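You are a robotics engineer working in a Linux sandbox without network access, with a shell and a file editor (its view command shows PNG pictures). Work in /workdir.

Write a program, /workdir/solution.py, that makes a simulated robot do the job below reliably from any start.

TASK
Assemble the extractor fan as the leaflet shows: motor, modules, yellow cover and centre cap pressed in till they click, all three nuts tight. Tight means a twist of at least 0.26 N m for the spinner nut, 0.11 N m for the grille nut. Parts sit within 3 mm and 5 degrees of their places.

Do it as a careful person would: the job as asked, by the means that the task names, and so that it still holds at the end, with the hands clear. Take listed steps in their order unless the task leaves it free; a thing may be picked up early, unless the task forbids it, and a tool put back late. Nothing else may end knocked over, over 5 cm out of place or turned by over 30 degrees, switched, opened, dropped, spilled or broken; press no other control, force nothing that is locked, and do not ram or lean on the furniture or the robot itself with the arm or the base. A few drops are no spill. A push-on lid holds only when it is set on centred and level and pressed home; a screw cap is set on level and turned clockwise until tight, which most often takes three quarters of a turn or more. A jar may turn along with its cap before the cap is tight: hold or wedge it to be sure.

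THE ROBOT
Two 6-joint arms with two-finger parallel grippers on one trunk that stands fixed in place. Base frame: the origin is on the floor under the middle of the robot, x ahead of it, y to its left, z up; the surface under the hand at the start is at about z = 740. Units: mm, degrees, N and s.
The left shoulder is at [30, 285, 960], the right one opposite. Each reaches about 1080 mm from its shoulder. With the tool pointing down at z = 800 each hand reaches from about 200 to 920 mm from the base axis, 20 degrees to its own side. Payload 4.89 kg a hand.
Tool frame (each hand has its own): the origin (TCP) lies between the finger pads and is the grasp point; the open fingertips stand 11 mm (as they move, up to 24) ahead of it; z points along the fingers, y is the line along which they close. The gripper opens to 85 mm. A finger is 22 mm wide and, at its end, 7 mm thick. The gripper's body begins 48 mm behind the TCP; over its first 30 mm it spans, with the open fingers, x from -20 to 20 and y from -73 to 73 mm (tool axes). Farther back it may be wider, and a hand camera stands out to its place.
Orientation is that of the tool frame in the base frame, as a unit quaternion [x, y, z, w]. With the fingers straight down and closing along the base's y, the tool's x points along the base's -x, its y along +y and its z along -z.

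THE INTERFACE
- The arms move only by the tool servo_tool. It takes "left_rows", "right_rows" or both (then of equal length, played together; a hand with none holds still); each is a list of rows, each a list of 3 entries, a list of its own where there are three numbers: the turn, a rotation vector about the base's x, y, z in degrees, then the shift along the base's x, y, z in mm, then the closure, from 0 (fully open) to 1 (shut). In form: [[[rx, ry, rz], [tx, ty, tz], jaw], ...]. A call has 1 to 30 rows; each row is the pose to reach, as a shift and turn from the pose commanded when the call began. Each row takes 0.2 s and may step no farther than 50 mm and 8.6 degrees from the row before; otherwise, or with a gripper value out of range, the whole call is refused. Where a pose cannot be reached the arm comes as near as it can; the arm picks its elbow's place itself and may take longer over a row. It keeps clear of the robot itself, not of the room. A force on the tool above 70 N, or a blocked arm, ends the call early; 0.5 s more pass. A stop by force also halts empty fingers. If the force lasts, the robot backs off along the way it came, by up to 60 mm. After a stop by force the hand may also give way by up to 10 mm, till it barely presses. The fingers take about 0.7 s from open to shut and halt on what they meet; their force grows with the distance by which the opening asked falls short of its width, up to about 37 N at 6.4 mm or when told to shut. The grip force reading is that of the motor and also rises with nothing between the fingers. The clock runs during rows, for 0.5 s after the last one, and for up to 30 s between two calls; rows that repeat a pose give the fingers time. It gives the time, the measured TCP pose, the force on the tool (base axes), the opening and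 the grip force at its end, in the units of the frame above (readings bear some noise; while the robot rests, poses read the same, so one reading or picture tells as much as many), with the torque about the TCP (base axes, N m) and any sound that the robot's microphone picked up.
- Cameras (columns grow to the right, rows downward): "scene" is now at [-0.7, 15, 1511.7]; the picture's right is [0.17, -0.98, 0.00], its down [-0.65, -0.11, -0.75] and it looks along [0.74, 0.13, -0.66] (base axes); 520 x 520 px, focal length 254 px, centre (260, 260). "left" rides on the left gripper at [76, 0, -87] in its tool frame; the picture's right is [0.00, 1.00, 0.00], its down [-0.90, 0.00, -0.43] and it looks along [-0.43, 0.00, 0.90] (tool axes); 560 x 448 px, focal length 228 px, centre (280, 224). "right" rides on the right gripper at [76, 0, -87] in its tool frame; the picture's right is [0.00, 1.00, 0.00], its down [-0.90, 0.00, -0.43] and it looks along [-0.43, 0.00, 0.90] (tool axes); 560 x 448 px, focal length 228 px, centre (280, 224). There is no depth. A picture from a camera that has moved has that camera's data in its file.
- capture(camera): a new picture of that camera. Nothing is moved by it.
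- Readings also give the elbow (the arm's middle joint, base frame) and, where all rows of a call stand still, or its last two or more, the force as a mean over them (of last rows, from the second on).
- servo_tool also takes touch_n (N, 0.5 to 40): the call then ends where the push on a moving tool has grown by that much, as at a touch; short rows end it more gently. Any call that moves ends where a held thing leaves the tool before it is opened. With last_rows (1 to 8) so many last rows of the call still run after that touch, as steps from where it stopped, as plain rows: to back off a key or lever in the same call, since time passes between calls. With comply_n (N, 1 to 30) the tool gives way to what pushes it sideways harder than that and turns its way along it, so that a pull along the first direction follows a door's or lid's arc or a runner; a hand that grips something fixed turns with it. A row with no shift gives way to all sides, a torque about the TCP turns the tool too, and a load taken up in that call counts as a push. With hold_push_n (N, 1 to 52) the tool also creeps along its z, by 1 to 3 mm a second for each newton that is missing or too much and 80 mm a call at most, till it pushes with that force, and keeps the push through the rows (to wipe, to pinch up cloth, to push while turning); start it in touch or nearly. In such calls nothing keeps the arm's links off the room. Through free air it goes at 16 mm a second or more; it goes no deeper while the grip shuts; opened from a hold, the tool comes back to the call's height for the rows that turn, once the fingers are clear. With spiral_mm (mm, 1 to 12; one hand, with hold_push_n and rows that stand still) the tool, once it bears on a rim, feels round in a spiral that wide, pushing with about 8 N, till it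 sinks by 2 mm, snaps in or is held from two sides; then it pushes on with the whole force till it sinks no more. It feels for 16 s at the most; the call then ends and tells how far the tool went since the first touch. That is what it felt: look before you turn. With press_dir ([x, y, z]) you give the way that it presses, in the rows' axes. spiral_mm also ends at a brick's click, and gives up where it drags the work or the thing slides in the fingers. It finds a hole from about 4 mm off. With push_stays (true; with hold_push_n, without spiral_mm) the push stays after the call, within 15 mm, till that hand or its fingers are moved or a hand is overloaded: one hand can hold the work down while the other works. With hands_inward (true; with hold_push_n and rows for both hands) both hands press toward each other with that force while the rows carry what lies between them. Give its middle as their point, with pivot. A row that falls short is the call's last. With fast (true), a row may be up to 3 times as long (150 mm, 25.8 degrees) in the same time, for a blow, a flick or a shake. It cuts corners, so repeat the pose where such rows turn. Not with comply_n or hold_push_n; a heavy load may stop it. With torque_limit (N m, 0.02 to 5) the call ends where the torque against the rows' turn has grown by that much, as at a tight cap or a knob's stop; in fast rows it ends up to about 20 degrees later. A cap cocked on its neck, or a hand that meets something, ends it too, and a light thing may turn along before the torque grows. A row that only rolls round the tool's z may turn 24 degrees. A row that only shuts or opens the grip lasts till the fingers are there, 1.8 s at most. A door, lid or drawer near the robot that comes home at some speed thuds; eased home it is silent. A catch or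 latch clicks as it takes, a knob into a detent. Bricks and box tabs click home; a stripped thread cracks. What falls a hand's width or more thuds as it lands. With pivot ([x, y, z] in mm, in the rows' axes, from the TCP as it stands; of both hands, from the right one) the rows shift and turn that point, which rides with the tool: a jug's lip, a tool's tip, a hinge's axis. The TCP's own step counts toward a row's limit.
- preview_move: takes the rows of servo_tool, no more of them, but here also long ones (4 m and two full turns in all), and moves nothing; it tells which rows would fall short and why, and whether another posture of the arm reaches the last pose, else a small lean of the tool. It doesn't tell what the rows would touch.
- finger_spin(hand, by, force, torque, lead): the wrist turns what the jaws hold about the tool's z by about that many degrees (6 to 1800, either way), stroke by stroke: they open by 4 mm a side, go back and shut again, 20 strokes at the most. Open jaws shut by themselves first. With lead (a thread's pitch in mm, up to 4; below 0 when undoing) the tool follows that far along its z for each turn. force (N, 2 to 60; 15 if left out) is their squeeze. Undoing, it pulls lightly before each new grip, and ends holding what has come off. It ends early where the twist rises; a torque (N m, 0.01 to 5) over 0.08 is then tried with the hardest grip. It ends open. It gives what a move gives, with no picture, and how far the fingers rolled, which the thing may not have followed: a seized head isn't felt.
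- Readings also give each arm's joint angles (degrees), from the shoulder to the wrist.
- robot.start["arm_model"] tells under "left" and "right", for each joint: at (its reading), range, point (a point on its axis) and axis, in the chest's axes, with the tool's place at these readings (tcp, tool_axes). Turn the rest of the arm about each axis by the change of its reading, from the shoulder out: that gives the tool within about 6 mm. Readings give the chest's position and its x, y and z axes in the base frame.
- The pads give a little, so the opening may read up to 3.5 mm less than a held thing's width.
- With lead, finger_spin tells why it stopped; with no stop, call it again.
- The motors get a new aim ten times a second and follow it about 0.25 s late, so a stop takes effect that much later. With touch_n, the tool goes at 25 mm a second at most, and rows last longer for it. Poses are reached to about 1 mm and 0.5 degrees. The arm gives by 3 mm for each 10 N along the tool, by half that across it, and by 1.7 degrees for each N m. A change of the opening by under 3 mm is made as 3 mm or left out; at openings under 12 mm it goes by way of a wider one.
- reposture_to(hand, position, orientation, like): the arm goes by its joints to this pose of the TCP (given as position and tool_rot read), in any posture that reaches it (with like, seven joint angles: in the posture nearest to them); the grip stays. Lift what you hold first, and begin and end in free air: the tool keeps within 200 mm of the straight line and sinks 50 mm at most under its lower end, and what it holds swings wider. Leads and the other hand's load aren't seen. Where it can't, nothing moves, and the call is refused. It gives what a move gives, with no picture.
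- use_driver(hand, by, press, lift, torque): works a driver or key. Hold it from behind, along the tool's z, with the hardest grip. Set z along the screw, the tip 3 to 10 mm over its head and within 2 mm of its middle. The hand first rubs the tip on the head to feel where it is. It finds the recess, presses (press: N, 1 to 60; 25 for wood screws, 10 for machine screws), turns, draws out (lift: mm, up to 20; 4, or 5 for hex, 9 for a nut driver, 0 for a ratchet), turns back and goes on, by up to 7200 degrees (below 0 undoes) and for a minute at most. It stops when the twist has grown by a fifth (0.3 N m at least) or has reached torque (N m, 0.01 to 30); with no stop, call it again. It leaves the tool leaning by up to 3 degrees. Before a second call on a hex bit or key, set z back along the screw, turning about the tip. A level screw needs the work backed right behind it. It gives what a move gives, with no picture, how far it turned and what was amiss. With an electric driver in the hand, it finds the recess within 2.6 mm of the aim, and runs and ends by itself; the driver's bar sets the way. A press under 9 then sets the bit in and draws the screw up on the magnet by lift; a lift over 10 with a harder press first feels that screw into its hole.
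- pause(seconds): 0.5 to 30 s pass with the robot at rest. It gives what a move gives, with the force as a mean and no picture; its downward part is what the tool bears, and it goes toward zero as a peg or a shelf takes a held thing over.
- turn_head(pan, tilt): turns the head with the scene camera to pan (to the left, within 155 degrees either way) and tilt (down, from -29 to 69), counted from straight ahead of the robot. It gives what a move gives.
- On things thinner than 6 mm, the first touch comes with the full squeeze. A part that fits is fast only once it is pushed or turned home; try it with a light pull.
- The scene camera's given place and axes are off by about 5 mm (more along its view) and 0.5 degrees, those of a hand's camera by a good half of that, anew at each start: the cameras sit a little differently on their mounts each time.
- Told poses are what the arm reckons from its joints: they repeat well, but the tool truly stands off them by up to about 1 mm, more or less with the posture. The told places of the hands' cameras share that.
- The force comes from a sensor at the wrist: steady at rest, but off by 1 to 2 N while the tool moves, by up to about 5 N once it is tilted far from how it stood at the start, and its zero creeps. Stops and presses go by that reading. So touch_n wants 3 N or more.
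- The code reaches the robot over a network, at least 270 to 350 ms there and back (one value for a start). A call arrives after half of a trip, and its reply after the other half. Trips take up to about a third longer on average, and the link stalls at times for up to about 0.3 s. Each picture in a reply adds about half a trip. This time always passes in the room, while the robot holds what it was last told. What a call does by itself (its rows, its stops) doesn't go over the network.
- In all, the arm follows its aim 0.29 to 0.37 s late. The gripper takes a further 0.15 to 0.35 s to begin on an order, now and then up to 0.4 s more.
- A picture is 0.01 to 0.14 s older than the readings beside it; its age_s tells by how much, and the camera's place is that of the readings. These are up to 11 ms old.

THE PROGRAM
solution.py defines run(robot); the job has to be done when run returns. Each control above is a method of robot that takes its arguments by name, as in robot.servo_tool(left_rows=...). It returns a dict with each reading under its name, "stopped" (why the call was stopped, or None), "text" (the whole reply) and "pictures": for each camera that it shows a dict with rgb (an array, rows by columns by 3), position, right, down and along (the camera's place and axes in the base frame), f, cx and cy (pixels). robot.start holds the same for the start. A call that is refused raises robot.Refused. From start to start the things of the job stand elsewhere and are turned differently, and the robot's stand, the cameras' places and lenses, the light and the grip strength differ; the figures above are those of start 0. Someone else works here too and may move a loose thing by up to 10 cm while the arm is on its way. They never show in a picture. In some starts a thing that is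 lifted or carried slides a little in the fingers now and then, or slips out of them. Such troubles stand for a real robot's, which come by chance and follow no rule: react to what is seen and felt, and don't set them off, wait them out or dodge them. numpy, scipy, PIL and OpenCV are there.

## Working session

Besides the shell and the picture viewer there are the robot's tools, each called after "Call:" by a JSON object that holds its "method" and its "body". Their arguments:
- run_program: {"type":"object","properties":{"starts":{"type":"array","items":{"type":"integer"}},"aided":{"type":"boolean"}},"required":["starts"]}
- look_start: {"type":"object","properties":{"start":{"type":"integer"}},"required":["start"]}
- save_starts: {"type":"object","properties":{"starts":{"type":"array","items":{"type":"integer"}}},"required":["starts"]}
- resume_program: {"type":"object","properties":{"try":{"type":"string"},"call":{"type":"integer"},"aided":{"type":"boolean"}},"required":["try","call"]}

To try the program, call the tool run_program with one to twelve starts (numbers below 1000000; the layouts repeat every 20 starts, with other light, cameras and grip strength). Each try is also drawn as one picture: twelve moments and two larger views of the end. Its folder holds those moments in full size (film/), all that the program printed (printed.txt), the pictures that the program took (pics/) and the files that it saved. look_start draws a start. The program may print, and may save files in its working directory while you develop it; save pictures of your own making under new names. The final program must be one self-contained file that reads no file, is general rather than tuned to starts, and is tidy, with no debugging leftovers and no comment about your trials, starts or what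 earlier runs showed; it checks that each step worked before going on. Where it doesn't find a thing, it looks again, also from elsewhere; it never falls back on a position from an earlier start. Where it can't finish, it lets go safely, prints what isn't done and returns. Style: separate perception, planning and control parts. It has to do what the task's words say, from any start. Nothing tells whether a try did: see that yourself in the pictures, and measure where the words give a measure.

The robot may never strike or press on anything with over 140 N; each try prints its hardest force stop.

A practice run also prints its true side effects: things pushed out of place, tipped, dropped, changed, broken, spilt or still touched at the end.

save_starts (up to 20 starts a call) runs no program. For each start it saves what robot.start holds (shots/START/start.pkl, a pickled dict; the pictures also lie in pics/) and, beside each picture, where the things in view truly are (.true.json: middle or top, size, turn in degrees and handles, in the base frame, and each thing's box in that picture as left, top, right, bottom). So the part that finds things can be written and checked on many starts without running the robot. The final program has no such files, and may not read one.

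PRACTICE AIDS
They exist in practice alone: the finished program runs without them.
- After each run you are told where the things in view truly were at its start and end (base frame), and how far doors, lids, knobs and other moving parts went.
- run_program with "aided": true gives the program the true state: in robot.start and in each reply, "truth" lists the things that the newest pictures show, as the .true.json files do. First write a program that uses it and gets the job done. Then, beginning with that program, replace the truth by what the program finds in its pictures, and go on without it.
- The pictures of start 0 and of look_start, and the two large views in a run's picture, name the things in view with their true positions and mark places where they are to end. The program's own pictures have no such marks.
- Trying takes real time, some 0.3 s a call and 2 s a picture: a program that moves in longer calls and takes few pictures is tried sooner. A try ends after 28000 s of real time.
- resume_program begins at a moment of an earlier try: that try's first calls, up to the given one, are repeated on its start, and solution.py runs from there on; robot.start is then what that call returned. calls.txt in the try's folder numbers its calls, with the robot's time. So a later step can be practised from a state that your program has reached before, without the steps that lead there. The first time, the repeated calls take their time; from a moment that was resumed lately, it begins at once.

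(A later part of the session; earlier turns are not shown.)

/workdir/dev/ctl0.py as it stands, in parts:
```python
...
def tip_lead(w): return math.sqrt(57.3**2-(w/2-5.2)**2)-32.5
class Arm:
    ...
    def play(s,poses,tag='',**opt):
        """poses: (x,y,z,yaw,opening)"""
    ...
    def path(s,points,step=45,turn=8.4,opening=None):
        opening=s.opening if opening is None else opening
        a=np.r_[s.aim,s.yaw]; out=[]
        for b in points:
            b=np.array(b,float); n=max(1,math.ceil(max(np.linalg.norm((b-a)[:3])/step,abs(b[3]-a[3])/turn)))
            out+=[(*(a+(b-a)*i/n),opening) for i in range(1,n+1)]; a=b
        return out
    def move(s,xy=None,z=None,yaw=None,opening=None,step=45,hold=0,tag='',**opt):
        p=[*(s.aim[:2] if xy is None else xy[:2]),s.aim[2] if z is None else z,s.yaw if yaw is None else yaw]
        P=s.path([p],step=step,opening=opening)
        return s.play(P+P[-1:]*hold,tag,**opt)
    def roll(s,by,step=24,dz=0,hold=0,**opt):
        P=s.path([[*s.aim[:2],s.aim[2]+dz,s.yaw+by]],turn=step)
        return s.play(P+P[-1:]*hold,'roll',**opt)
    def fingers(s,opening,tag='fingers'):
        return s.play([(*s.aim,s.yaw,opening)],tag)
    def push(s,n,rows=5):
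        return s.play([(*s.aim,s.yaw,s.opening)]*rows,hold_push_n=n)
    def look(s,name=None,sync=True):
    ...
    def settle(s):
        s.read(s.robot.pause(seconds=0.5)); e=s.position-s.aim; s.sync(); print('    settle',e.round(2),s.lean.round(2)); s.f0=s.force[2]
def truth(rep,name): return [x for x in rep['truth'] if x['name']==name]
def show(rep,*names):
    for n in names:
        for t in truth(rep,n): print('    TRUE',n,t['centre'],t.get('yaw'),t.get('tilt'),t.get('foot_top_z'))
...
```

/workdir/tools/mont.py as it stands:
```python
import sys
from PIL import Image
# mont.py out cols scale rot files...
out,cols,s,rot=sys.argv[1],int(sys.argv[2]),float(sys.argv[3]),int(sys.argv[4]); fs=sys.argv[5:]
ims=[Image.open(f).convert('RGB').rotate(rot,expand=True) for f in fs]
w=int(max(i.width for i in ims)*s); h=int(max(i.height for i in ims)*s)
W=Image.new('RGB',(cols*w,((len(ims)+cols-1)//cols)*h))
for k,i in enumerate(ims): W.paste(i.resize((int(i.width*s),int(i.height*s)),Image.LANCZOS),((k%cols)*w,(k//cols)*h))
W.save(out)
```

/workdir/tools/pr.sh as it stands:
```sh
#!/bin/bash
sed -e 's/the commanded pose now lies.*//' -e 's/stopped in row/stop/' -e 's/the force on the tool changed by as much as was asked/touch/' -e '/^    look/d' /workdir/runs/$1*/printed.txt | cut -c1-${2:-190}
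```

Call:
{"method": "resume_program", "body": {"try": "015_start3", "call": 173, "aided": true}}

```text
start 3: the program ran to its end; ended at 512 s after 33 calls; force stops 0; side effects: xf nut0 is still touched; picture: runs/016_start3/film.png
truly, at the start (base frame, mm): fan housing middle [580.0, 50.0, 802.0], turned -24.0 degrees; fan impeller middle [713.0, -233.0, 760.0], turned -92.0 degrees; motor capacitor middle [586.0, -360.0, 760.0], turned -92.0 degrees; insect screen middle [560.0, 320.0, 753.0], turned -90.0 degrees; front grille middle [725.0, 320.0, 778.0], turned -90.0 degrees; fan motor middle [720.0, -389.0, 782.0], turned -92.0 degrees; spinner nut middle [645.0, -397.0, 750.0], turned -92.0 degrees; timer module middle [601.0, -210.0, 756.0], turned -92.0 degrees; humidity sensor middle [606.0, -269.0, 756.0], turned -79.0 degrees; terminal cover middle [526.0, -223.0, 752.0], turned -92.0 degrees; grille nut middle [523.0, -313.0, 750.0], turned -92.0 degrees; grille nut middle [520.0, -388.0, 750.0], turned -92.0 degrees; centre cap middle [648.0, -322.0, 750.0], turned -92.0 degrees; module tray middle [628.0, -301.0, 745.0], turned -92.0 degrees; green parts tray middle [665.0, 320.0, 745.0], turned -90.0 degrees; yellow t-shirt middle [933.0, -405.0, 776.0], its own corners (two of the hem, then the upper outer ends) [[854.0, -410.0, 745.0], [926.0, -402.0, 745.0], [983.0, -504.0, 745.0], [878.0, -329.0, 745.0]], the middle of its top edge [1017.0, -428.0, 749.0], 21% lying open
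truly, at the end (base frame, mm): fan housing middle [581.0, 47.0, 802.0], turned -26.0 degrees; fan impeller middle [581.0, 48.0, 816.0], turned -102.0 degrees; insect screen middle [581.0, 47.0, 835.0], turned -90.0 degrees; front grille middle [580.0, 47.0, 836.0], turned -26.0 degrees; fan motor middle [581.0, 47.0, 804.0], turned -102.0 degrees; spinner nut middle [581.0, 47.0, 839.0], turned -119.0 degrees; timer module middle [391.0, -252.0, 751.0], turned -70.0 degrees; terminal cover middle [526.0, -223.0, 752.0], turned -92.0 degrees; grille nut middle [646.0, 15.0, 860.0], turned -71.0 degrees; centre cap middle [648.0, -322.0, 750.0], turned -92.0 degrees; fan leaflet middle [944.0, -41.0, 873.0], turned -88.0 degrees; green parts tray middle [665.0, 320.0, 745.0], turned -90.0 degrees; module tray middle [628.0, -301.0, 745.0], turned -92.0 degrees
-0.3, 1.5] Tz=0.01 gap=23.0 gf=32.0 ["stopped in row 15 (right hand): the force on the tool changed by as much as was asked; the commanded pose now lies on the row's line, as far along as the tool got"]
    NUT [646.0, 14.0, 862.0] 50.0 0 [856.0, 869.0]
t=479.6 r {'hold_push_n': 4} p=[646.2, 14.9, 880.1] e=[0.2, -0.2, 1.1] yaw=140.2 F=[0.7, -0.4, 4.0] Tz=-0.01 gap=23.0 gf=32.8 
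    NUT [646.0, 14.0, 862.0] 50.0 0 [856.0, 869.0]
    look nut_on p-aim [-0.84 -0.18  0.  ] p-last [-1.03  0.02 -1.11] rot [-0.21 -0.42  0.07] [-0.12 -0.32  0.  ]
t=483.8 r roll p=[646.2, 14.3, 879.5] e=[0.2, -0.8, 1.1] yaw=-139.7 F=[-1.3, -3.4, 5.6] Tz=0.02 gap=23.0 gf=33.1 
    NUT [646.0, 14.0, 862.0] 130.0 0 [855.0, 868.0]
t=485.9 r fingers p=[646.2, 14.2, 879.5] e=[0.2, -0.9, 1.1] yaw=-139.8 F=[0.1, -0.4, 1.3] Tz=0.01 gap=32.0 gf=0.0 
t=489.3 r roll p=[646.3, 14.9, 877.9] e=[0.3, -0.2, -0.5] yaw=140.2 F=[-0.8, -0.3, 1.0] Tz=0.0 gap=32.0 gf=0.1 
    NUT [646.0, 14.0, 862.0] 130.0 0 [855.0, 868.0]
t=490.9 r fingers p=[646.3, 14.7, 877.9] e=[0.3, -0.4, -0.5] yaw=140.1 F=[-0.9, -0.7, 1.0] Tz=0.01 gap=23.8 gf=33.4 
    NUT [647.0, 15.0, 862.0] 130.0 0 [855.0, 868.0]
t=494.4 r roll p=[646.2, 14.6, 877.5] e=[0.2, -0.5, -0.3] yaw=-139.8 F=[-0.1, -1.1, 1.1] Tz=0.02 gap=23.8 gf=32.8 
    NUT [646.0, 15.0, 861.0] -150.0 0 [855.0, 868.0]
t=496.0 r fingers p=[646.2, 14.6, 877.5] e=[0.2, -0.5, -0.3] yaw=-139.8 F=[0.2, -0.8, 1.0] Tz=0.0 gap=32.4 gf=0.0 
t=499.6 r roll p=[646.3, 14.7, 877.8] e=[0.3, -0.4, 0.0] yaw=140.1 F=[0.5, -1.3, 0.8] Tz=0.0 gap=32.4 gf=0.0 
    NUT [646.0, 15.0, 861.0] -150.0 0 [855.0, 868.0]
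t=501.2 r fingers p=[646.4, 14.6, 878.0] e=[0.4, -0.5, 0.2] yaw=140.1 F=[0.7, -1.2, 1.1] Tz=-0.01 gap=23.8 gf=32.6 
    NUT [646.0, 15.0, 861.0] -150.0 0 [855.0, 868.0]
t=504.6 r roll p=[646.4, 14.7, 877.3] e=[0.4, -0.4, 0.1] yaw=-139.8 F=[0.6, -0.3, 0.8] Tz=0.02 gap=23.8 gf=32.6 
    NUT [646.0, 15.0, 860.0] -70.0 0 [854.0, 867.0]
t=506.3 r fingers p=[646.5, 14.8, 877.4] e=[0.5, -0.3, 0.2] yaw=-139.8 F=[0.7, 0.0, 0.9] Tz=0.0 gap=32.4 gf=0.2 
t=509.8 r roll p=[646.3, 14.5, 876.9] e=[0.3, -0.6, -0.3] yaw=140.1 F=[0.2, -0.4, 0.2] Tz=0.0 gap=32.4 gf=0.1 
    NUT [646.0, 15.0, 860.0] -71.0 0 [854.0, 867.0]
t=511.6 r fingers p=[646.3, 14.5, 877.1] e=[0.3, -0.6, -0.1] yaw=140.2 F=[-0.2, -0.6, 0.3] Tz=0.0 gap=23.0 gf=33.0 
    NUT [646.0, 15.0, 860.0] -71.0 0 [854.0, 867.0]
    look nut_turned p-aim [-0.62 -0.32 -1.52] p-last [-0.91  0.28 -1.43] rot [-0.   -0.22  0.04] [ 0.07 -0.15  0.  ]
```

```bash
cd /workdir; tools/pr.sh 016 170;  tail -n1 runs/016_start3/calls.txt
```

```text
t=445.5 r init p=[479.7, -380.1, 1000.2] e=[0.0, 0.0, 0.0] yaw=0.3 F=[-0.2, -0.2, 0.7] Tz=0.0 gap=85.0 gf=0.0 
t=445.5 l init p=[580.8, 47.0, 887.8] e=[0.0, 0.0, 0.0] yaw=64.2 F=[-2.8, 1.3, 14.5] Tz=0.0 gap=33.9 gf=30.6 
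t=448.6 l fingers p=[580.4, 47.0, 888.4] e=[-0.4, 0.0, -6.4] yaw=64.2 F=[-0.1, -0.1, 0.9] Tz=-0.01 gap=60.1 gf=0.0 
    settle [ 0.2  0.2 -0.2] [0.11 0.11 0.  ]
t=461.4 r {'touch_n': 5} p=[523.9, -312.6, 771.0] e=[0.9, 0.4, 0.0] yaw=-0.1 F=[-0.1, -0.1, 1.0] Tz=0.01 gap=45.2 gf=0.0 
t=463.2 r fingers p=[523.7, -312.6, 770.9] e=[0.7, 0.4, -0.1] yaw=-0.1 F=[-0.2, 0.0, 0.9] Tz=0.01 gap=23.0 gf=33.4 
t=465.0 r lifted p=[522.9, -312.7, 930.6] e=[-0.1, 0.3, 0.6] yaw=-0.1 F=[0.1, -0.1, 0.2] Tz=-0.01 gap=23.0 gf=33.2 
    TRUE fan housing [580.0, 47.0, 802.0] -26.0 0 [740.0, 864.0]
    TRUE front grille [580.0, 47.0, 836.0] -26.0 0 [802.0, 870.0]
    settle [-0.11  0.2  -0.2 ] [ 0.18 -0.19 -0.  ]
t=477.9 r {'touch_n': 3} p=[646.2, 14.9, 880.1] e=[0.2, -0.2, 0.4] yaw=140.2 F=[0.5, -0.3, 1.5] Tz=0.01 gap=23.0 gf=32.0 ["stop 15 (right hand): touch; 
    NUT [646.0, 14.0, 862.0] 50.0 0 [856.0, 869.0]
t=479.6 r {'hold_push_n': 4} p=[646.2, 14.9, 880.1] e=[0.2, -0.2, 1.1] yaw=140.2 F=[0.7, -0.4, 4.0] Tz=-0.01 gap=23.0 gf=32.8 
    NUT [646.0, 14.0, 862.0] 50.0 0 [856.0, 869.0]
t=483.8 r roll p=[646.2, 14.3, 879.5] e=[0.2, -0.8, 1.1] yaw=-139.7 F=[-1.3, -3.4, 5.6] Tz=0.02 gap=23.0 gf=33.1 
    NUT [646.0, 14.0, 862.0] 130.0 0 [855.0, 868.0]
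t=485.9 r fingers p=[646.2, 14.2, 879.5] e=[0.2, -0.9, 1.1] yaw=-139.8 F=[0.1, -0.4, 1.3] Tz=0.01 gap=32.0 gf=0.0 
t=489.3 r roll p=[646.3, 14.9, 877.9] e=[0.3, -0.2, -0.5] yaw=140.2 F=[-0.8, -0.3, 1.0] Tz=0.0 gap=32.0 gf=0.1 
    NUT [646.0, 14.0, 862.0] 130.0 0 [855.0, 868.0]
t=490.9 r fingers p=[646.3, 14.7, 877.9] e=[0.3, -0.4, -0.5] yaw=140.1 F=[-0.9, -0.7, 1.0] Tz=0.01 gap=23.8 gf=33.4 
    NUT [647.0, 15.0, 862.0] 130.0 0 [855.0, 868.0]
t=494.4 r roll p=[646.2, 14.6, 877.5] e=[0.2, -0.5, -0.3] yaw=-139.8 F=[-0.1, -1.1, 1.1] Tz=0.02 gap=23.8 gf=32.8 
    NUT [646.0, 15.0, 861.0] -150.0 0 [855.0, 868.0]
t=496.0 r fingers p=[646.2, 14.6, 877.5] e=[0.2, -0.5, -0.3] yaw=-139.8 F=[0.2, -0.8, 1.0] Tz=0.0 gap=32.4 gf=0.0 
t=499.6 r roll p=[646.3, 14.7, 877.8] e=[0.3, -0.4, 0.0] yaw=140.1 F=[0.5, -1.3, 0.8] Tz=0.0 gap=32.4 gf=0.0 
    NUT [646.0, 15.0, 861.0] -150.0 0 [855.0, 868.0]
t=501.2 r fingers p=[646.4, 14.6, 878.0] e=[0.4, -0.5, 0.2] yaw=140.1 F=[0.7, -1.2, 1.1] Tz=-0.01 gap=23.8 gf=32.6 
    NUT [646.0, 15.0, 861.0] -150.0 0 [855.0, 868.0]
t=504.6 r roll p=[646.4, 14.7, 877.3] e=[0.4, -0.4, 0.1] yaw=-139.8 F=[0.6, -0.3, 0.8] Tz=0.02 gap=23.8 gf=32.6 
    NUT [646.0, 15.0, 860.0] -70.0 0 [854.0, 867.0]
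t=506.3 r fingers p=[646.5, 14.8, 877.4] e=[0.5, -0.3, 0.2] yaw=-139.8 F=[0.7, 0.0, 0.9] Tz=0.0 gap=32.4 gf=0.2 
t=509.8 r roll p=[646.3, 14.5, 876.9] e=[0.3, -0.6, -0.3] yaw=140.1 F=[0.2, -0.4, 0.2] Tz=0.0 gap=32.4 gf=0.1 
    NUT [646.0, 15.0, 860.0] -71.0 0 [854.0, 867.0]
t=511.6 r fingers p=[646.3, 14.5, 877.1] e=[0.3, -0.6, -0.1] yaw=140.2 F=[-0.2, -0.6, 0.3] Tz=0.0 gap=23.0 gf=33.0 
    NUT [646.0, 15.0, 860.0] -71.0 0 [854.0, 867.0]
206 512.0 s capture
```

```bash
cd /workdir
cat > dev/t4.py <<'EOF'
def nut(rep,xy):
    t=min(truth(rep,'grille nut') or [dict(centre=[0,0,0],yaw=0,tilt=0,foot_top_z=0)],key=lambda q:np.hypot(*(np.array(q['centre'][:2])-xy))); print('    NUT',t['centre'],t['yaw'],t['tilt'],t['foot_top_z'],[h['yaw'] for h in truth(rep,'fan housing')]); return t
def run(robot):
    st=robot.pause(seconds=0.5)
    A=Arm(robot,'right',st); xy=A.aim[:2]
    for k in range(6):
        rep=A.roll(-280,dz=-0.62,torque_limit=0.06); nut(rep,xy)
        if rep['stopped']: break
        A.fingers(32,''); A.play(A.path([[*A.aim,140]],turn=24)); A.fingers(0,'')
    A.fingers(32,''); A.play(A.path([[*A.aim,140]],turn=24)); nut(A.fingers(0),xy)
    A.look()
    for k in range(14):
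        nut(A.roll(-12,step=6),xy)
    nut(A.roll(-100,step=6),xy)
    A.look('nut_turned')
EOF
cat dev/ctl0.py dev/t4.py > solution.py
```

```text
(no output)
```

Call:
{"method": "resume_program", "body": {"try": "016_start3", "call": 206, "aided": true}}

```text
start 3: the program ran to its end; ended at 580 s after 34 calls; force stops 0; side effects: xf cover is still touched; xf nut0 is still touched; picture: runs/017_start3/film.png
truly, at the start (base frame, mm): fan housing middle [580.0, 50.0, 802.0], turned -24.0 degrees; fan impeller middle [713.0, -233.0, 760.0], turned -92.0 degrees; motor capacitor middle [586.0, -360.0, 760.0], turned -92.0 degrees; insect screen middle [560.0, 320.0, 753.0], turned -90.0 degrees; front grille middle [725.0, 320.0, 778.0], turned -90.0 degrees; fan motor middle [720.0, -389.0, 782.0], turned -92.0 degrees; spinner nut middle [645.0, -397.0, 750.0], turned -92.0 degrees; timer module middle [601.0, -210.0, 756.0], turned -92.0 degrees; humidity sensor middle [606.0, -269.0, 756.0], turned -79.0 degrees; terminal cover middle [526.0, -223.0, 752.0], turned -92.0 degrees; grille nut middle [523.0, -313.0, 750.0], turned -92.0 degrees; grille nut middle [520.0, -388.0, 750.0], turned -92.0 degrees; centre cap middle [648.0, -322.0, 750.0], turned -92.0 degrees; module tray middle [628.0, -301.0, 745.0], turned -92.0 degrees; green parts tray middle [665.0, 320.0, 745.0], turned -90.0 degrees; yellow t-shirt middle [933.0, -405.0, 776.0], its own corners (two of the hem, then the upper outer ends) [[854.0, -410.0, 745.0], [926.0, -402.0, 745.0], [983.0, -504.0, 745.0], [878.0, -329.0, 745.0]], the middle of its top edge [1017.0, -428.0, 749.0], 21% lying open
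truly, at the end (base frame, mm): fan housing middle [580.0, 47.0, 802.0], turned -26.0 degrees; fan impeller middle [580.0, 48.0, 816.0], turned -102.0 degrees; motor capacitor middle [586.0, -360.0, 760.0], turned -92.0 degrees; insect screen middle [581.0, 48.0, 835.0], turned -90.0 degrees; front grille middle [580.0, 47.0, 836.0], turned -27.0 degrees; fan motor middle [580.0, 47.0, 804.0], turned -102.0 degrees; spinner nut middle [580.0, 47.0, 839.0], turned -120.0 degrees; timer module middle [391.0, -252.0, 751.0], turned -70.0 degrees; terminal cover middle [526.0, -223.0, 752.0], turned -92.0 degrees; grille nut middle [646.0, 15.0, 858.0], turned 144.0 degrees; centre cap middle [648.0, -322.0, 750.0], turned -92.0 degrees; fan leaflet middle [944.0, -41.0, 873.0], turned -88.0 degrees; green parts tray middle [665.0, 320.0, 745.0], turned -90.0 degrees; module tray middle [628.0, -301.0, 745.0], turned -92.0 degrees
6.0]
t=557.8 r roll p=[646.2, 14.9, 875.3] e=[0.1, 0.2, 0.2] yaw=117.6 F=[-0.1, -0.2, 1.6] Tz=0.0 gap=23.0 gf=32.6 
    NUT [646.0, 15.0, 858.0] 28.0 0 [852.0, 865.0] [-26.0]
t=559.2 r roll p=[646.3, 14.9, 875.3] e=[0.2, 0.2, 0.2] yaw=105.7 F=[0.9, -0.9, 1.5] Tz=0.0 gap=23.0 gf=32.9 
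    NUT [646.0, 15.0, 858.0] 16.0 0 [852.0, 865.0] [-26.0]
t=560.7 r roll p=[646.3, 14.9, 875.3] e=[0.2, 0.2, 0.2] yaw=93.6 F=[1.0, -0.6, 0.5] Tz=0.01 gap=23.0 gf=32.4 
    NUT [646.0, 15.0, 858.0] 4.0 0 [852.0, 865.0] [-26.0]
t=562.1 r roll p=[646.3, 14.9, 875.3] e=[0.2, 0.2, 0.2] yaw=81.5 F=[0.0, -0.3, 1.1] Tz=0.03 gap=23.0 gf=32.3 
    NUT [646.0, 15.0, 858.0] -8.0 0 [852.0, 865.0] [-26.0]
t=563.5 r roll p=[646.3, 14.9, 875.2] e=[0.2, 0.2, 0.1] yaw=69.6 F=[1.1, -0.9, 1.0] Tz=-0.01 gap=23.0 gf=32.9 
    NUT [646.0, 15.0, 858.0] -20.0 0 [852.0, 865.0] [-26.0]
t=565.0 r roll p=[646.4, 14.9, 875.2] e=[0.3, 0.2, 0.1] yaw=57.6 F=[0.4, 0.0, 1.3] Tz=0.0 gap=23.0 gf=32.4 
    NUT [646.0, 15.0, 858.0] -32.0 0 [852.0, 865.0] [-26.0]
t=566.4 r roll p=[646.4, 14.9, 875.2] e=[0.3, 0.2, 0.1] yaw=45.6 F=[0.0, -0.2, 1.1] Tz=0.01 gap=23.0 gf=32.6 
    NUT [646.0, 15.0, 858.0] -44.0 0 [852.0, 865.0] [-26.0]
t=567.8 r roll p=[646.4, 14.8, 875.1] e=[0.3, 0.1, 0.0] yaw=33.4 F=[0.5, -0.2, 0.6] Tz=0.01 gap=23.0 gf=33.1 
    NUT [646.0, 15.0, 858.0] -56.0 0 [852.0, 865.0] [-26.0]
t=569.3 r roll p=[646.4, 14.8, 875.1] e=[0.3, 0.1, 0.0] yaw=21.6 F=[0.9, -0.4, 1.4] Tz=0.01 gap=23.0 gf=32.8 
    NUT [646.0, 15.0, 858.0] -68.0 0 [851.0, 864.0] [-26.0]
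t=570.8 r roll p=[646.3, 14.8, 875.1] e=[0.2, 0.1, 0.0] yaw=9.9 F=[0.4, -0.2, 0.8] Tz=0.03 gap=23.0 gf=33.1 
    NUT [646.0, 15.0, 858.0] -80.0 0 [851.0, 864.0] [-26.0]
t=572.2 r roll p=[646.3, 14.8, 875.1] e=[0.2, 0.1, 0.0] yaw=-2.2 F=[0.2, 0.0, 0.4] Tz=0.06 gap=23.0 gf=32.8 
    NUT [646.0, 15.0, 858.0] -92.0 0 [851.0, 864.0] [-26.0]
t=573.6 r roll p=[646.3, 14.8, 875.1] e=[0.2, 0.1, 0.0] yaw=-14.4 F=[0.4, -0.7, 0.7] Tz=0.07 gap=23.0 gf=32.8 
    NUT [646.0, 15.0, 858.0] -104.0 0 [851.0, 864.0] [-26.0]
t=575.1 r roll p=[646.3, 14.8, 875.1] e=[0.2, 0.1, 0.0] yaw=-26.2 F=[-1.0, 0.1, 1.8] Tz=0.1 gap=23.0 gf=33.1 
    NUT [646.0, 15.0, 858.0] -116.0 0 [851.0, 864.0] [-26.0]
t=579.6 r roll p=[645.9, 14.6, 875.0] e=[-0.2, -0.1, -0.1] yaw=-126.5 F=[0.4, -0.7, 0.7] Tz=0.07 gap=23.0 gf=32.7 
    NUT [646.0, 15.0, 858.0] 144.0 0 [851.0, 864.0] [-26.0]
    look nut_turned p-aim [-1.14  0.65 -1.05] p-last [-0.94  0.75 -1.  ] rot [ 0.   -0.12  1.58] [0.   0.   1.49]
```

```bash
cd /workdir; tools/pr.sh 017 270 | head -30;  tail -n1 runs/017_start3/calls.txt
```

```text
t=513.7 r init p=[646.1, 14.7, 877.6] e=[0.0, 0.0, 0.0] yaw=140.3 F=[-0.4, -0.6, 0.8] Tz=-0.02 gap=23.0 gf=32.8 
t=518.3 r roll{'torque_limit': 0.06} p=[646.2, 14.8, 877.0] e=[0.1, 0.1, 0.0] yaw=-139.8 F=[0.3, -0.5, 1.3] Tz=0.02 gap=23.0 gf=32.9 
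    NUT [646.0, 15.0, 860.0] 10.0 0 [853.0, 866.0] [-26.0]
t=528.9 r roll{'torque_limit': 0.06} p=[646.4, 15.0, 876.4] e=[0.3, 0.3, 0.0] yaw=-140.1 F=[0.9, -0.9, 0.3] Tz=0.02 gap=23.8 gf=32.7 
    NUT [646.0, 15.0, 859.0] 90.0 0 [853.0, 866.0] [-26.0]
t=539.9 r roll{'torque_limit': 0.06} p=[646.4, 15.2, 875.8] e=[0.3, 0.5, 0.1] yaw=-140.2 F=[0.8, -1.3, 1.1] Tz=0.01 gap=23.8 gf=33.3 
    NUT [646.0, 15.0, 859.0] 170.0 0 [852.0, 865.0] [-26.0]
t=549.1 r roll{'torque_limit': 0.06} p=[646.0, 14.8, 875.2] e=[-0.1, 0.1, 0.1] yaw=20.4 F=[0.2, -0.8, 0.5] Tz=0.04 gap=23.0 gf=33.0 ['stop 7 (right hand): the torque grew by the amount asked; the commanded pose is now the measured one']
    NUT [646.0, 15.0, 858.0] 51.0 0 [852.0, 865.0] [-26.0]
t=554.3 r fingers p=[646.2, 14.9, 875.4] e=[0.1, 0.2, 0.3] yaw=141.5 F=[0.8, -0.3, 0.8] Tz=0.02 gap=23.0 gf=32.8 
    NUT [646.0, 15.0, 858.0] 52.0 0 [852.0, 865.0] [-26.0]
t=556.4 r roll p=[646.2, 14.9, 875.4] e=[0.1, 0.2, 0.3] yaw=129.4 F=[-0.3, -0.9, 1.0] Tz=0.02 gap=23.0 gf=32.5 
    NUT [646.0, 15.0, 858.0] 40.0 0 [852.0, 865.0] [-26.0]
t=557.8 r roll p=[646.2, 14.9, 875.3] e=[0.1, 0.2, 0.2] yaw=117.6 F=[-0.1, -0.2, 1.6] Tz=0.0 gap=23.0 gf=32.6 
    NUT [646.0, 15.0, 858.0] 28.0 0 [852.0, 865.0] [-26.0]
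t=559.2 r roll p=[646.3, 14.9, 875.3] e=[0.2, 0.2, 0.2] yaw=105.7 F=[0.9, -0.9, 1.5] Tz=0.0 gap=23.0 gf=32.9 
    NUT [646.0, 15.0, 858.0] 16.0 0 [852.0, 865.0] [-26.0]
t=560.7 r roll p=[646.3, 14.9, 875.3] e=[0.2, 0.2, 0.2] yaw=93.6 F=[1.0, -0.6, 0.5] Tz=0.01 gap=23.0 gf=32.4 
    NUT [646.0, 15.0, 858.0] 4.0 0 [852.0, 865.0] [-26.0]
t=562.1 r roll p=[646.3, 14.9, 875.3] e=[0.2, 0.2, 0.2] yaw=81.5 F=[0.0, -0.3, 1.1] Tz=0.03 gap=23.0 gf=32.3 
    NUT [646.0, 15.0, 858.0] -8.0 0 [852.0, 865.0] [-26.0]
t=563.5 r roll p=[646.3, 14.9, 875.2] e=[0.2, 0.2, 0.1] yaw=69.6 F=[1.1, -0.9, 1.0] Tz=-0.01 gap=23.0 gf=32.9 
    NUT [646.0, 15.0, 858.0] -20.0 0 [852.0, 865.0] [-26.0]
t=565.0 r roll p=[646.4, 14.9, 875.2] e=[0.3, 0.2, 0.1] yaw=57.6 F=[0.4, 0.0, 1.3] Tz=0.0 gap=23.0 gf=32.4 
    NUT [646.0, 15.0, 858.0] -32.0 0 [852.0, 865.0] [-26.0]
t=566.4 r roll p=[646.4, 14.9, 875.2] e=[0.3, 0.2, 0.1] yaw=45.6 F=[0.0, -0.2, 1.1] Tz=0.01 gap=23.0 gf=32.6 
    NUT [646.0, 15.0, 858.0] -44.0 0 [852.0, 865.0] [-26.0]
t=567.8 r roll p=[646.4, 14.8, 875.1] e=[0.3, 0.1, 0.0] yaw=33.4 F=[0.5, -0.2, 0.6] Tz=0.01 gap=23.0 gf=33.1 
    NUT [646.0, 15.0, 858.0] -56.0 0 [852.0, 865.0] [-26.0]
t=569.3 r roll p=[646.4, 14.8, 875.1] e=[0.3, 0.1, 0.0] yaw=21.6 F=[0.9, -0.4, 1.4] Tz=0.01 gap=23.0 gf=32.8 
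240 580.0 s capture
```

```bash
cd /workdir; cat > dev/t5.py <<'EOF'
def nut(rep,xy):
    t=min(truth(rep,'grille nut') or [dict(centre=[0,0,0],yaw=0,tilt=0,foot_top_z=0)],key=lambda q:np.hypot(*(np.array(q['centre'][:2])-xy))); print('    NUT',t['yaw'],t['foot_top_z'],[h['yaw'] for h in truth(rep,'fan housing')+truth(rep,'front grille')]); return t
def run(robot):
    st=robot.pause(seconds=0.5)
    A=Arm(robot,'right',st); xy=A.aim[:2]
    A.look()
    for lim in (0.08,0.12,0.16,0.2,0.25,0.3,0.35):
        A.fingers(32,'')
        if A.yaw<0: A.play(A.path([[*A.aim,140]],turn=24))
        A.fingers(0,'')
        nut(A.roll(-90,step=3,torque_limit=lim),xy)
    for k in range(2):
        A.fingers(32,''); A.play(A.path([[*A.aim,140]],turn=24)); A.fingers(0,'')
        nut(A.roll(-280,step=10),xy)
EOF
cat dev/ctl0.py dev/t5.py > solution.py
```

```text
(no output)
```

Call:
{"method": "resume_program", "body": {"try": "017_start3", "call": 240, "aided": true}}

```text
start 3: the program ran to its end; ended at 660 s after 33 calls; force stops 0; side effects: xf cover is still touched; xf nut0 is still touched; picture: runs/018_start3/film.png
truly, at the start (base frame, mm): fan housing middle [580.0, 50.0, 802.0], turned -24.0 degrees; fan impeller middle [713.0, -233.0, 760.0], turned -92.0 degrees; motor capacitor middle [586.0, -360.0, 760.0], turned -92.0 degrees; insect screen middle [560.0, 320.0, 753.0], turned -90.0 degrees; front grille middle [725.0, 320.0, 778.0], turned -90.0 degrees; fan motor middle [720.0, -389.0, 782.0], turned -92.0 degrees; spinner nut middle [645.0, -397.0, 750.0], turned -92.0 degrees; timer module middle [601.0, -210.0, 756.0], turned -92.0 degrees; humidity sensor middle [606.0, -269.0, 756.0], turned -79.0 degrees; terminal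 cover middle [526.0, -223.0, 752.0], turned -92.0 degrees; grille nut middle [523.0, -313.0, 750.0], turned -92.0 degrees; grille nut middle [520.0, -388.0, 750.0], turned -92.0 degrees; centre cap middle [648.0, -322.0, 750.0], turned -92.0 degrees; module tray middle [628.0, -301.0, 745.0], turned -92.0 degrees; green parts tray middle [665.0, 320.0, 745.0], turned -90.0 degrees; yellow t-shirt middle [933.0, -405.0, 776.0], its own corners (two of the hem, then the upper outer ends) [[854.0, -410.0, 745.0], [926.0, -402.0, 745.0], [983.0, -504.0, 745.0], [878.0, -329.0, 745.0]], the middle of its top edge [1017.0, -428.0, 749.0], 21% lying open
truly, at the end (base frame, mm): fan housing middle [654.0, 88.0, 802.0], turned -96.0 degrees; fan impeller middle [655.0, 88.0, 816.0], turned -173.0 degrees; insect screen middle [655.0, 88.0, 835.0], turned -161.0 degrees; front grille middle [654.0, 88.0, 836.0], turned -97.0 degrees; fan motor middle [654.0, 88.0, 804.0], turned -172.0 degrees; timer module middle [391.0, -252.0, 751.0], turned -70.0 degrees; humidity sensor middle [583.0, 33.0, 818.0], turned 173.0 degrees; terminal cover middle [518.0, -249.0, 752.0], turned -95.0 degrees; grille nut middle [646.0, 15.0, 857.0], turned -178.0 degrees; centre cap middle [635.0, -353.0, 750.0], turned -95.0 degrees; fan leaflet middle [951.0, -43.0, 873.0], turned -89.0 degrees; green parts tray middle [673.0, 339.0, 745.0], turned -91.0 degrees; module tray middle [616.0, -333.0, 745.0], turned -95.0 degrees
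 -0.8, 0.8] Tz=0.02 gap=23.0 gf=32.8 
    look None p-aim [-0.88  0.71 -0.72] p-last [-0.88  0.71 -0.72] rot [ 0.04 -0.1   0.08] [0. 0. 0.]
t=594.5 r roll{'torque_limit': 0.08} p=[645.9, 14.6, 875.0] e=[0.1, 0.0, 0.4] yaw=73.1 F=[0.5, -0.7, 1.2] Tz=-0.04 gap=23.8 gf=32.5 ['stopped in row 24 (right hand): the torque grew by the amount asked; the commanded pose is now the measured one']
    NUT 77.0 [851.0, 864.0] [-26.0, -26.0]
t=601.9 r roll{'torque_limit': 0.12} p=[645.7, 14.6, 874.9] e=[-0.1, 0.0, 0.2] yaw=46.0 F=[-0.1, 0.0, 0.7] Tz=-0.09 gap=23.0 gf=33.0 ['stopped in row 10 (right hand): the torque grew by the amount asked; the commanded pose is now the measured one']
    NUT 49.0 [851.0, 864.0] [-26.0, -27.0]
t=609.6 r roll{'torque_limit': 0.16} p=[645.6, 14.6, 874.9] e=[-0.2, 0.0, 0.3] yaw=20.6 F=[0.8, 0.0, 1.0] Tz=-0.11 gap=23.0 gf=32.4 ['stopped in row 10 (right hand): the torque grew by the amount asked; the commanded pose is now the measured one']
    NUT 24.0 [851.0, 864.0] [-26.0, -27.0]
t=616.1 r roll{'torque_limit': 0.2} p=[645.5, 14.6, 874.9] e=[-0.3, 0.0, 0.1] yaw=1.6 F=[-0.3, -0.4, 0.3] Tz=-0.18 gap=23.0 gf=32.9 ['stopped in row 9 (right hand): the torque grew by the amount asked; the commanded pose is now the measured one']
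    NUT 4.0 [851.0, 864.0] [-26.0, -27.0]
t=623.2 r roll{'torque_limit': 0.25} p=[645.5, 14.5, 874.9] e=[-0.3, -0.1, 0.2] yaw=-15.9 F=[-0.9, -0.5, 0.8] Tz=-0.12 gap=23.0 gf=32.8 ['stopped in row 7 (right hand): the torque grew by the amount asked; the commanded pose is now the measured one']
    NUT -13.0 [851.0, 864.0] [-26.0, -27.0]
t=630.6 r roll{'torque_limit': 0.3} p=[645.5, 14.5, 874.9] e=[-0.3, -0.1, 0.3] yaw=136.0 F=[0.7, -1.1, 0.9] Tz=-0.29 gap=23.0 gf=32.4 ['stopped in row 4 (right hand): the torque grew by the amount asked; the commanded pose is now the measured one']
    NUT -15.0 [851.0, 864.0] [-26.0, -27.0]
t=635.5 r roll{'torque_limit': 0.35} p=[645.4, 14.3, 874.9] e=[-0.4, -0.3, 0.3] yaw=131.5 F=[0.9, -0.7, 0.9] Tz=-0.26 gap=23.0 gf=32.9 ['stopped in row 3 (right hand): the torque grew by the amount asked; the commanded pose is now the measured one']
    NUT -19.0 [851.0, 864.0] [-26.0, -27.0]
t=646.9 r roll p=[645.7, 14.2, 874.8] e=[-0.1, -0.4, 0.2] yaw=-138.6 F=[0.6, -0.1, 0.4] Tz=0.35 gap=23.8 gf=32.2 
    NUT 77.0 [851.0, 864.0] [148.0, 147.0]
t=660.3 r roll p=[645.0, 14.7, 874.9] e=[-0.8, 0.1, 0.3] yaw=-138.8 F=[0.1, -1.2, 1.2] Tz=0.25 gap=23.8 gf=32.7 
    NUT -177.0 [851.0, 864.0] [-96.0, -97.0]
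```

```bash
cd /workdir; tools/pr.sh 018 190 | head -8;  tail -n1 runs/018_start3/calls.txt
```

```text
t=581.5 r init p=[645.8, 14.6, 874.9] e=[0.0, 0.0, 0.0] yaw=-126.5 F=[0.4, -0.8, 0.8] Tz=0.02 gap=23.0 gf=32.8 
t=594.5 r roll{'torque_limit': 0.08} p=[645.9, 14.6, 875.0] e=[0.1, 0.0, 0.4] yaw=73.1 F=[0.5, -0.7, 1.2] Tz=-0.04 gap=23.8 gf=32.5 ['stop 24 (right hand): the torque grew by the amount aske
    NUT 77.0 [851.0, 864.0] [-26.0, -26.0]
t=601.9 r roll{'torque_limit': 0.12} p=[645.7, 14.6, 874.9] e=[-0.1, 0.0, 0.2] yaw=46.0 F=[-0.1, 0.0, 0.7] Tz=-0.09 gap=23.0 gf=33.0 ['stop 10 (right hand): the torque grew by the amount ask
    NUT 49.0 [851.0, 864.0] [-26.0, -27.0]
t=609.6 r roll{'torque_limit': 0.16} p=[645.6, 14.6, 874.9] e=[-0.2, 0.0, 0.3] yaw=20.6 F=[0.8, 0.0, 1.0] Tz=-0.11 gap=23.0 gf=32.4 ['stop 10 (right hand): the torque grew by the amount aske
    NUT 24.0 [851.0, 864.0] [-26.0, -27.0]
t=616.1 r roll{'torque_limit': 0.2} p=[645.5, 14.6, 874.9] e=[-0.3, 0.0, 0.1] yaw=1.6 F=[-0.3, -0.4, 0.3] Tz=-0.18 gap=23.0 gf=32.9 ['stop 9 (right hand): the torque grew by the amount asked
273 660.3 s servo_tool
```

```bash
cd /workdir
cat > dev/t6.py <<'EOF'
def run(robot):
    st=robot.pause(seconds=0.5)
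    A=Arm(robot,'right',st)
    A.fingers(34); A.move(z=930); A.move((648,-322),930,0,opening=64); A.move(z=815); A.look('cap_pre'); A.settle()
    A.move((648,-322),746+tip_lead(42),step=5,touch_n=5); A.fingers(0); A.move(z=940,tag='lifted'); show(A.look('cap_lift'),'centre cap')
    A.move((580.4,47.1),940); rep=A.look('cap_over'); show(rep,'fan housing','front grille','centre cap'); A.settle()
    A.move((580.4,47.1),905); A.look('cap_low')
    show(A.move(z=875,step=1.5,touch_n=3),'centre cap')
    show(A.push(6,rows=3),'centre cap'); A.look('cap_on')
    A.move(z=A.position[2]+1); A.fingers(54); A.move(z=915); A.settle(); A.fingers(0)
    show(A.move(z=880,step=1.5,touch_n=3),'centre cap')
    for f in (10,20,30,40): show(A.push(f,rows=3),'centre cap')
    A.move(z=960,opening=85); show(A.look('cap_after'),'centre cap','front grille')
EOF
cat dev/ctl0.py dev/t6.py > solution.py
```

```text
(no output)
```

Call:
{"method": "resume_program", "body": {"try": "017_start3", "call": 240, "aided": true}}

```text
start 3: the program ran to its end; ended at 634 s after 31 calls; force stops 0; side effects: none; picture: runs/019_start3/film.png
truly, at the start (base frame, mm): fan housing middle [580.0, 50.0, 802.0], turned -24.0 degrees; fan impeller middle [713.0, -233.0, 760.0], turned -92.0 degrees; motor capacitor middle [586.0, -360.0, 760.0], turned -92.0 degrees; insect screen middle [560.0, 320.0, 753.0], turned -90.0 degrees; front grille middle [725.0, 320.0, 778.0], turned -90.0 degrees; fan motor middle [720.0, -389.0, 782.0], turned -92.0 degrees; spinner nut middle [645.0, -397.0, 750.0], turned -92.0 degrees; timer module middle [601.0, -210.0, 756.0], turned -92.0 degrees; humidity sensor middle [606.0, -269.0, 756.0], turned -79.0 degrees; terminal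 cover middle [526.0, -223.0, 752.0], turned -92.0 degrees; grille nut middle [523.0, -313.0, 750.0], turned -92.0 degrees; grille nut middle [520.0, -388.0, 750.0], turned -92.0 degrees; centre cap middle [648.0, -322.0, 750.0], turned -92.0 degrees; module tray middle [628.0, -301.0, 745.0], turned -92.0 degrees; green parts tray middle [665.0, 320.0, 745.0], turned -90.0 degrees; yellow t-shirt middle [933.0, -405.0, 776.0], its own corners (two of the hem, then the upper outer ends) [[854.0, -410.0, 745.0], [926.0, -402.0, 745.0], [983.0, -504.0, 745.0], [878.0, -329.0, 745.0]], the middle of its top edge [1017.0, -428.0, 749.0], 21% lying open
truly, at the end (base frame, mm): fan housing middle [580.0, 47.0, 802.0], turned -26.0 degrees; fan impeller middle [580.0, 48.0, 816.0], turned -102.0 degrees; motor capacitor middle [586.0, -360.0, 760.0], turned -92.0 degrees; insect screen middle [581.0, 48.0, 835.0], turned -90.0 degrees; front grille middle [580.0, 47.0, 836.0], turned -26.0 degrees; timer module middle [391.0, -252.0, 751.0], turned -70.0 degrees; terminal cover middle [526.0, -223.0, 752.0], turned -92.0 degrees; grille nut middle [646.0, 15.0, 858.0], turned 144.0 degrees; grille nut middle [520.0, -388.0, 750.0], turned -92.0 degrees; centre cap middle [580.0, 47.0, 870.0], turned -91.0 degrees; green parts tray middle [665.0, 320.0, 745.0], turned -90.0 degrees; fan leaflet middle [944.0, -41.0, 873.0], turned -88.0 degrees; module tray middle [628.0, -301.0, 745.0], turned -92.0 degrees
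0.0, 47.0, 927.0] -91.0 0 [920.0, 933.0]
    settle [ 0.4  0.1 -0.2] [-0.34  0.   -0.  ]
    look cap_low p-aim [-2.21  0.82 -0.83] p-last [-1.51  0.82 -0.83] rot [-0.22 -0.13  0.11] [-0.23 -0.11  0.  ]
t=611.7 r {'touch_n': 3} p=[580.0, 47.1, 885.6] e=[-0.4, 0.0, 0.3] yaw=0.0 F=[0.0, -0.2, 1.5] Tz=0.01 gap=41.7 gf=33.2 ["stopped in row 15 (right hand): the force on the tool changed by as much as was asked; the commanded pose now lies on the row's line, as far along as the tool got"]
    TRUE centre cap [580.0, 47.0, 872.0] -91.0 0 [866.0, 879.0]
t=613.3 r {'hold_push_n': 6} p=[580.0, 47.0, 885.5] e=[-0.4, -0.1, 2.0] yaw=0.0 F=[-1.1, -1.1, 7.1] Tz=-0.04 gap=41.7 gf=32.5 
    TRUE centre cap [580.0, 47.0, 872.0] -91.0 0 [866.0, 879.0]
    look cap_on p-aim [-1.9   0.36  1.07] p-last [-1.5   0.46 -0.94] rot [-0.25 -0.2   0.11] [-0.23 -0.11  0.  ]
t=617.0 r fingers p=[580.0, 47.0, 885.6] e=[-0.4, -0.1, -0.9] yaw=0.0 F=[-0.2, -0.2, 1.3] Tz=0.01 gap=54.2 gf=0.0 
    settle [-0.2  0.3 -0.6] [0.23 0.11 0.  ]
t=621.5 r fingers p=[580.0, 47.2, 914.2] e=[-0.2, -0.2, -0.2] yaw=0.0 F=[0.3, -0.5, 0.3] Tz=-0.02 gap=0.0 gf=26.8 
t=624.6 r {'touch_n': 3} p=[580.3, 47.3, 901.7] e=[0.1, -0.1, 0.5] yaw=-0.0 F=[0.2, -0.6, 2.4] Tz=0.01 gap=0.0 gf=26.7 ["stopped in row 11 (right hand): the force on the tool changed by as much as was asked; the commanded pose now lies on the row's line, as far along as the tool got"]
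    TRUE centre cap [580.0, 47.0, 872.0] -91.0 0 [865.0, 878.0]
t=626.2 r {'hold_push_n': 10} p=[580.5, 47.5, 901.4] e=[0.3, 0.1, 2.6] yaw=-0.0 F=[-0.5, -1.3, 9.5] Tz=0.01 gap=0.0 gf=23.4 
    TRUE centre cap [580.0, 47.0, 871.0] -91.0 0 [865.0, 878.0]
t=627.8 r {'hold_push_n': 20} p=[580.5, 47.4, 900.4] e=[0.3, 0.0, 5.8] yaw=-0.0 F=[-3.1, -4.3, 20.0] Tz=0.01 gap=0.0 gf=22.8 ['heard: snap']
    TRUE centre cap [580.0, 47.0, 870.0] -91.0 0 [864.0, 877.0]
t=629.4 r {'hold_push_n': 30} p=[580.6, 47.4, 900.4] e=[0.4, 0.0, 8.9] yaw=-0.0 F=[-5.0, -5.3, 30.3] Tz=0.02 gap=0.0 gf=23.3 
    TRUE centre cap [580.0, 47.0, 870.0] -91.0 0 [864.0, 877.0]
t=631.0 r {'hold_push_n': 40} p=[580.5, 47.5, 900.3] e=[0.3, 0.1, 11.9] yaw=-0.0 F=[-4.3, -6.6, 40.3] Tz=0.01 gap=0.0 gf=23.0 
    TRUE centre cap [580.0, 47.0, 870.0] -91.0 0 [864.0, 877.0]
    look cap_after p-aim [-2.14  0.38 -7.91] p-last [-1.74  0.88 -0.91] rot [0.21 0.16 0.12] [ 0.23  0.23 -0.  ]
    TRUE centre cap [580.0, 47.0, 870.0] -91.0 0 [864.0, 877.0]
    TRUE front grille [580.0, 47.0, 836.0] -26.0 0 [802.0, 870.0]
```

```bash
cd /workdir; tools/pr.sh 019 150 | head -14; cd runs/019_start3;  python3 ../../tools/mont.py ../../tmp/a.png 3 1.1 180 cap_pre.png cap_over.png cap_after.png ../016_start3/nut_pre.png ../016_start3/nut_over.png ../016_start3/nut_low.png
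```

```text
t=581.5 r init p=[645.7, 14.5, 874.9] e=[0.0, 0.0, 0.0] yaw=-126.5 F=[0.6, -0.8, 0.7] Tz=0.04 gap=23.0 gf=33.3 
t=583.0 r fingers p=[645.8, 14.5, 875.0] e=[0.1, 0.0, 0.1] yaw=-126.5 F=[0.6, 0.0, 0.4] Tz=0.0 gap=33.9 gf=0.1 
    settle [0.1 0.4 0.3] [0.23 0.   0.  ]
t=595.4 r {'touch_n': 5} p=[648.1, -321.4, 769.1] e=[0.1, 0.6, 0.5] yaw=0.0 F=[-0.7, 0.2, 1.0] Tz=0.01 gap=64.0 gf=0.0 
t=597.9 r fingers p=[648.0, -321.4, 768.9] e=[0.0, 0.6, 0.3] yaw=0.0 F=[-0.7, 0.2, 1.0] Tz=0.01 gap=42.1 gf=32.7 
t=599.8 r lifted p=[648.3, -321.7, 940.0] e=[0.3, 0.3, 0.0] yaw=-0.0 F=[0.5, 0.0, 0.1] Tz=-0.02 gap=42.1 gf=33.2 
    TRUE centre cap [648.0, -322.0, 921.0] -92.0 0 [915.0, 928.0]
    TRUE fan housing [580.0, 47.0, 802.0] -26.0 0 [740.0, 864.0]
    TRUE front grille [580.0, 47.0, 836.0] -27.0 0 [802.0, 871.0]
    TRUE centre cap [580.0, 47.0, 927.0] -91.0 0 [920.0, 933.0]
    settle [ 0.4  0.1 -0.2] [-0.34  0.   -0.  ]
t=611.7 r {'touch_n': 3} p=[580.0, 47.1, 885.6] e=[-0.4, 0.0, 0.3] yaw=0.0 F=[0.0, -0.2, 1.5] Tz=0.01 gap=41.7 gf=33.2 ["stop 15 (right hand): touch; 
    TRUE centre cap [580.0, 47.0, 872.0] -91.0 0 [866.0, 879.0]
t=613.3 r {'hold_push_n': 6} p=[580.0, 47.0, 885.5] e=[-0.4, -0.1, 2.0] yaw=0.0 F=[-1.1, -1.1, 7.1] Tz=-0.04 gap=41.7 gf=32.5 
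```

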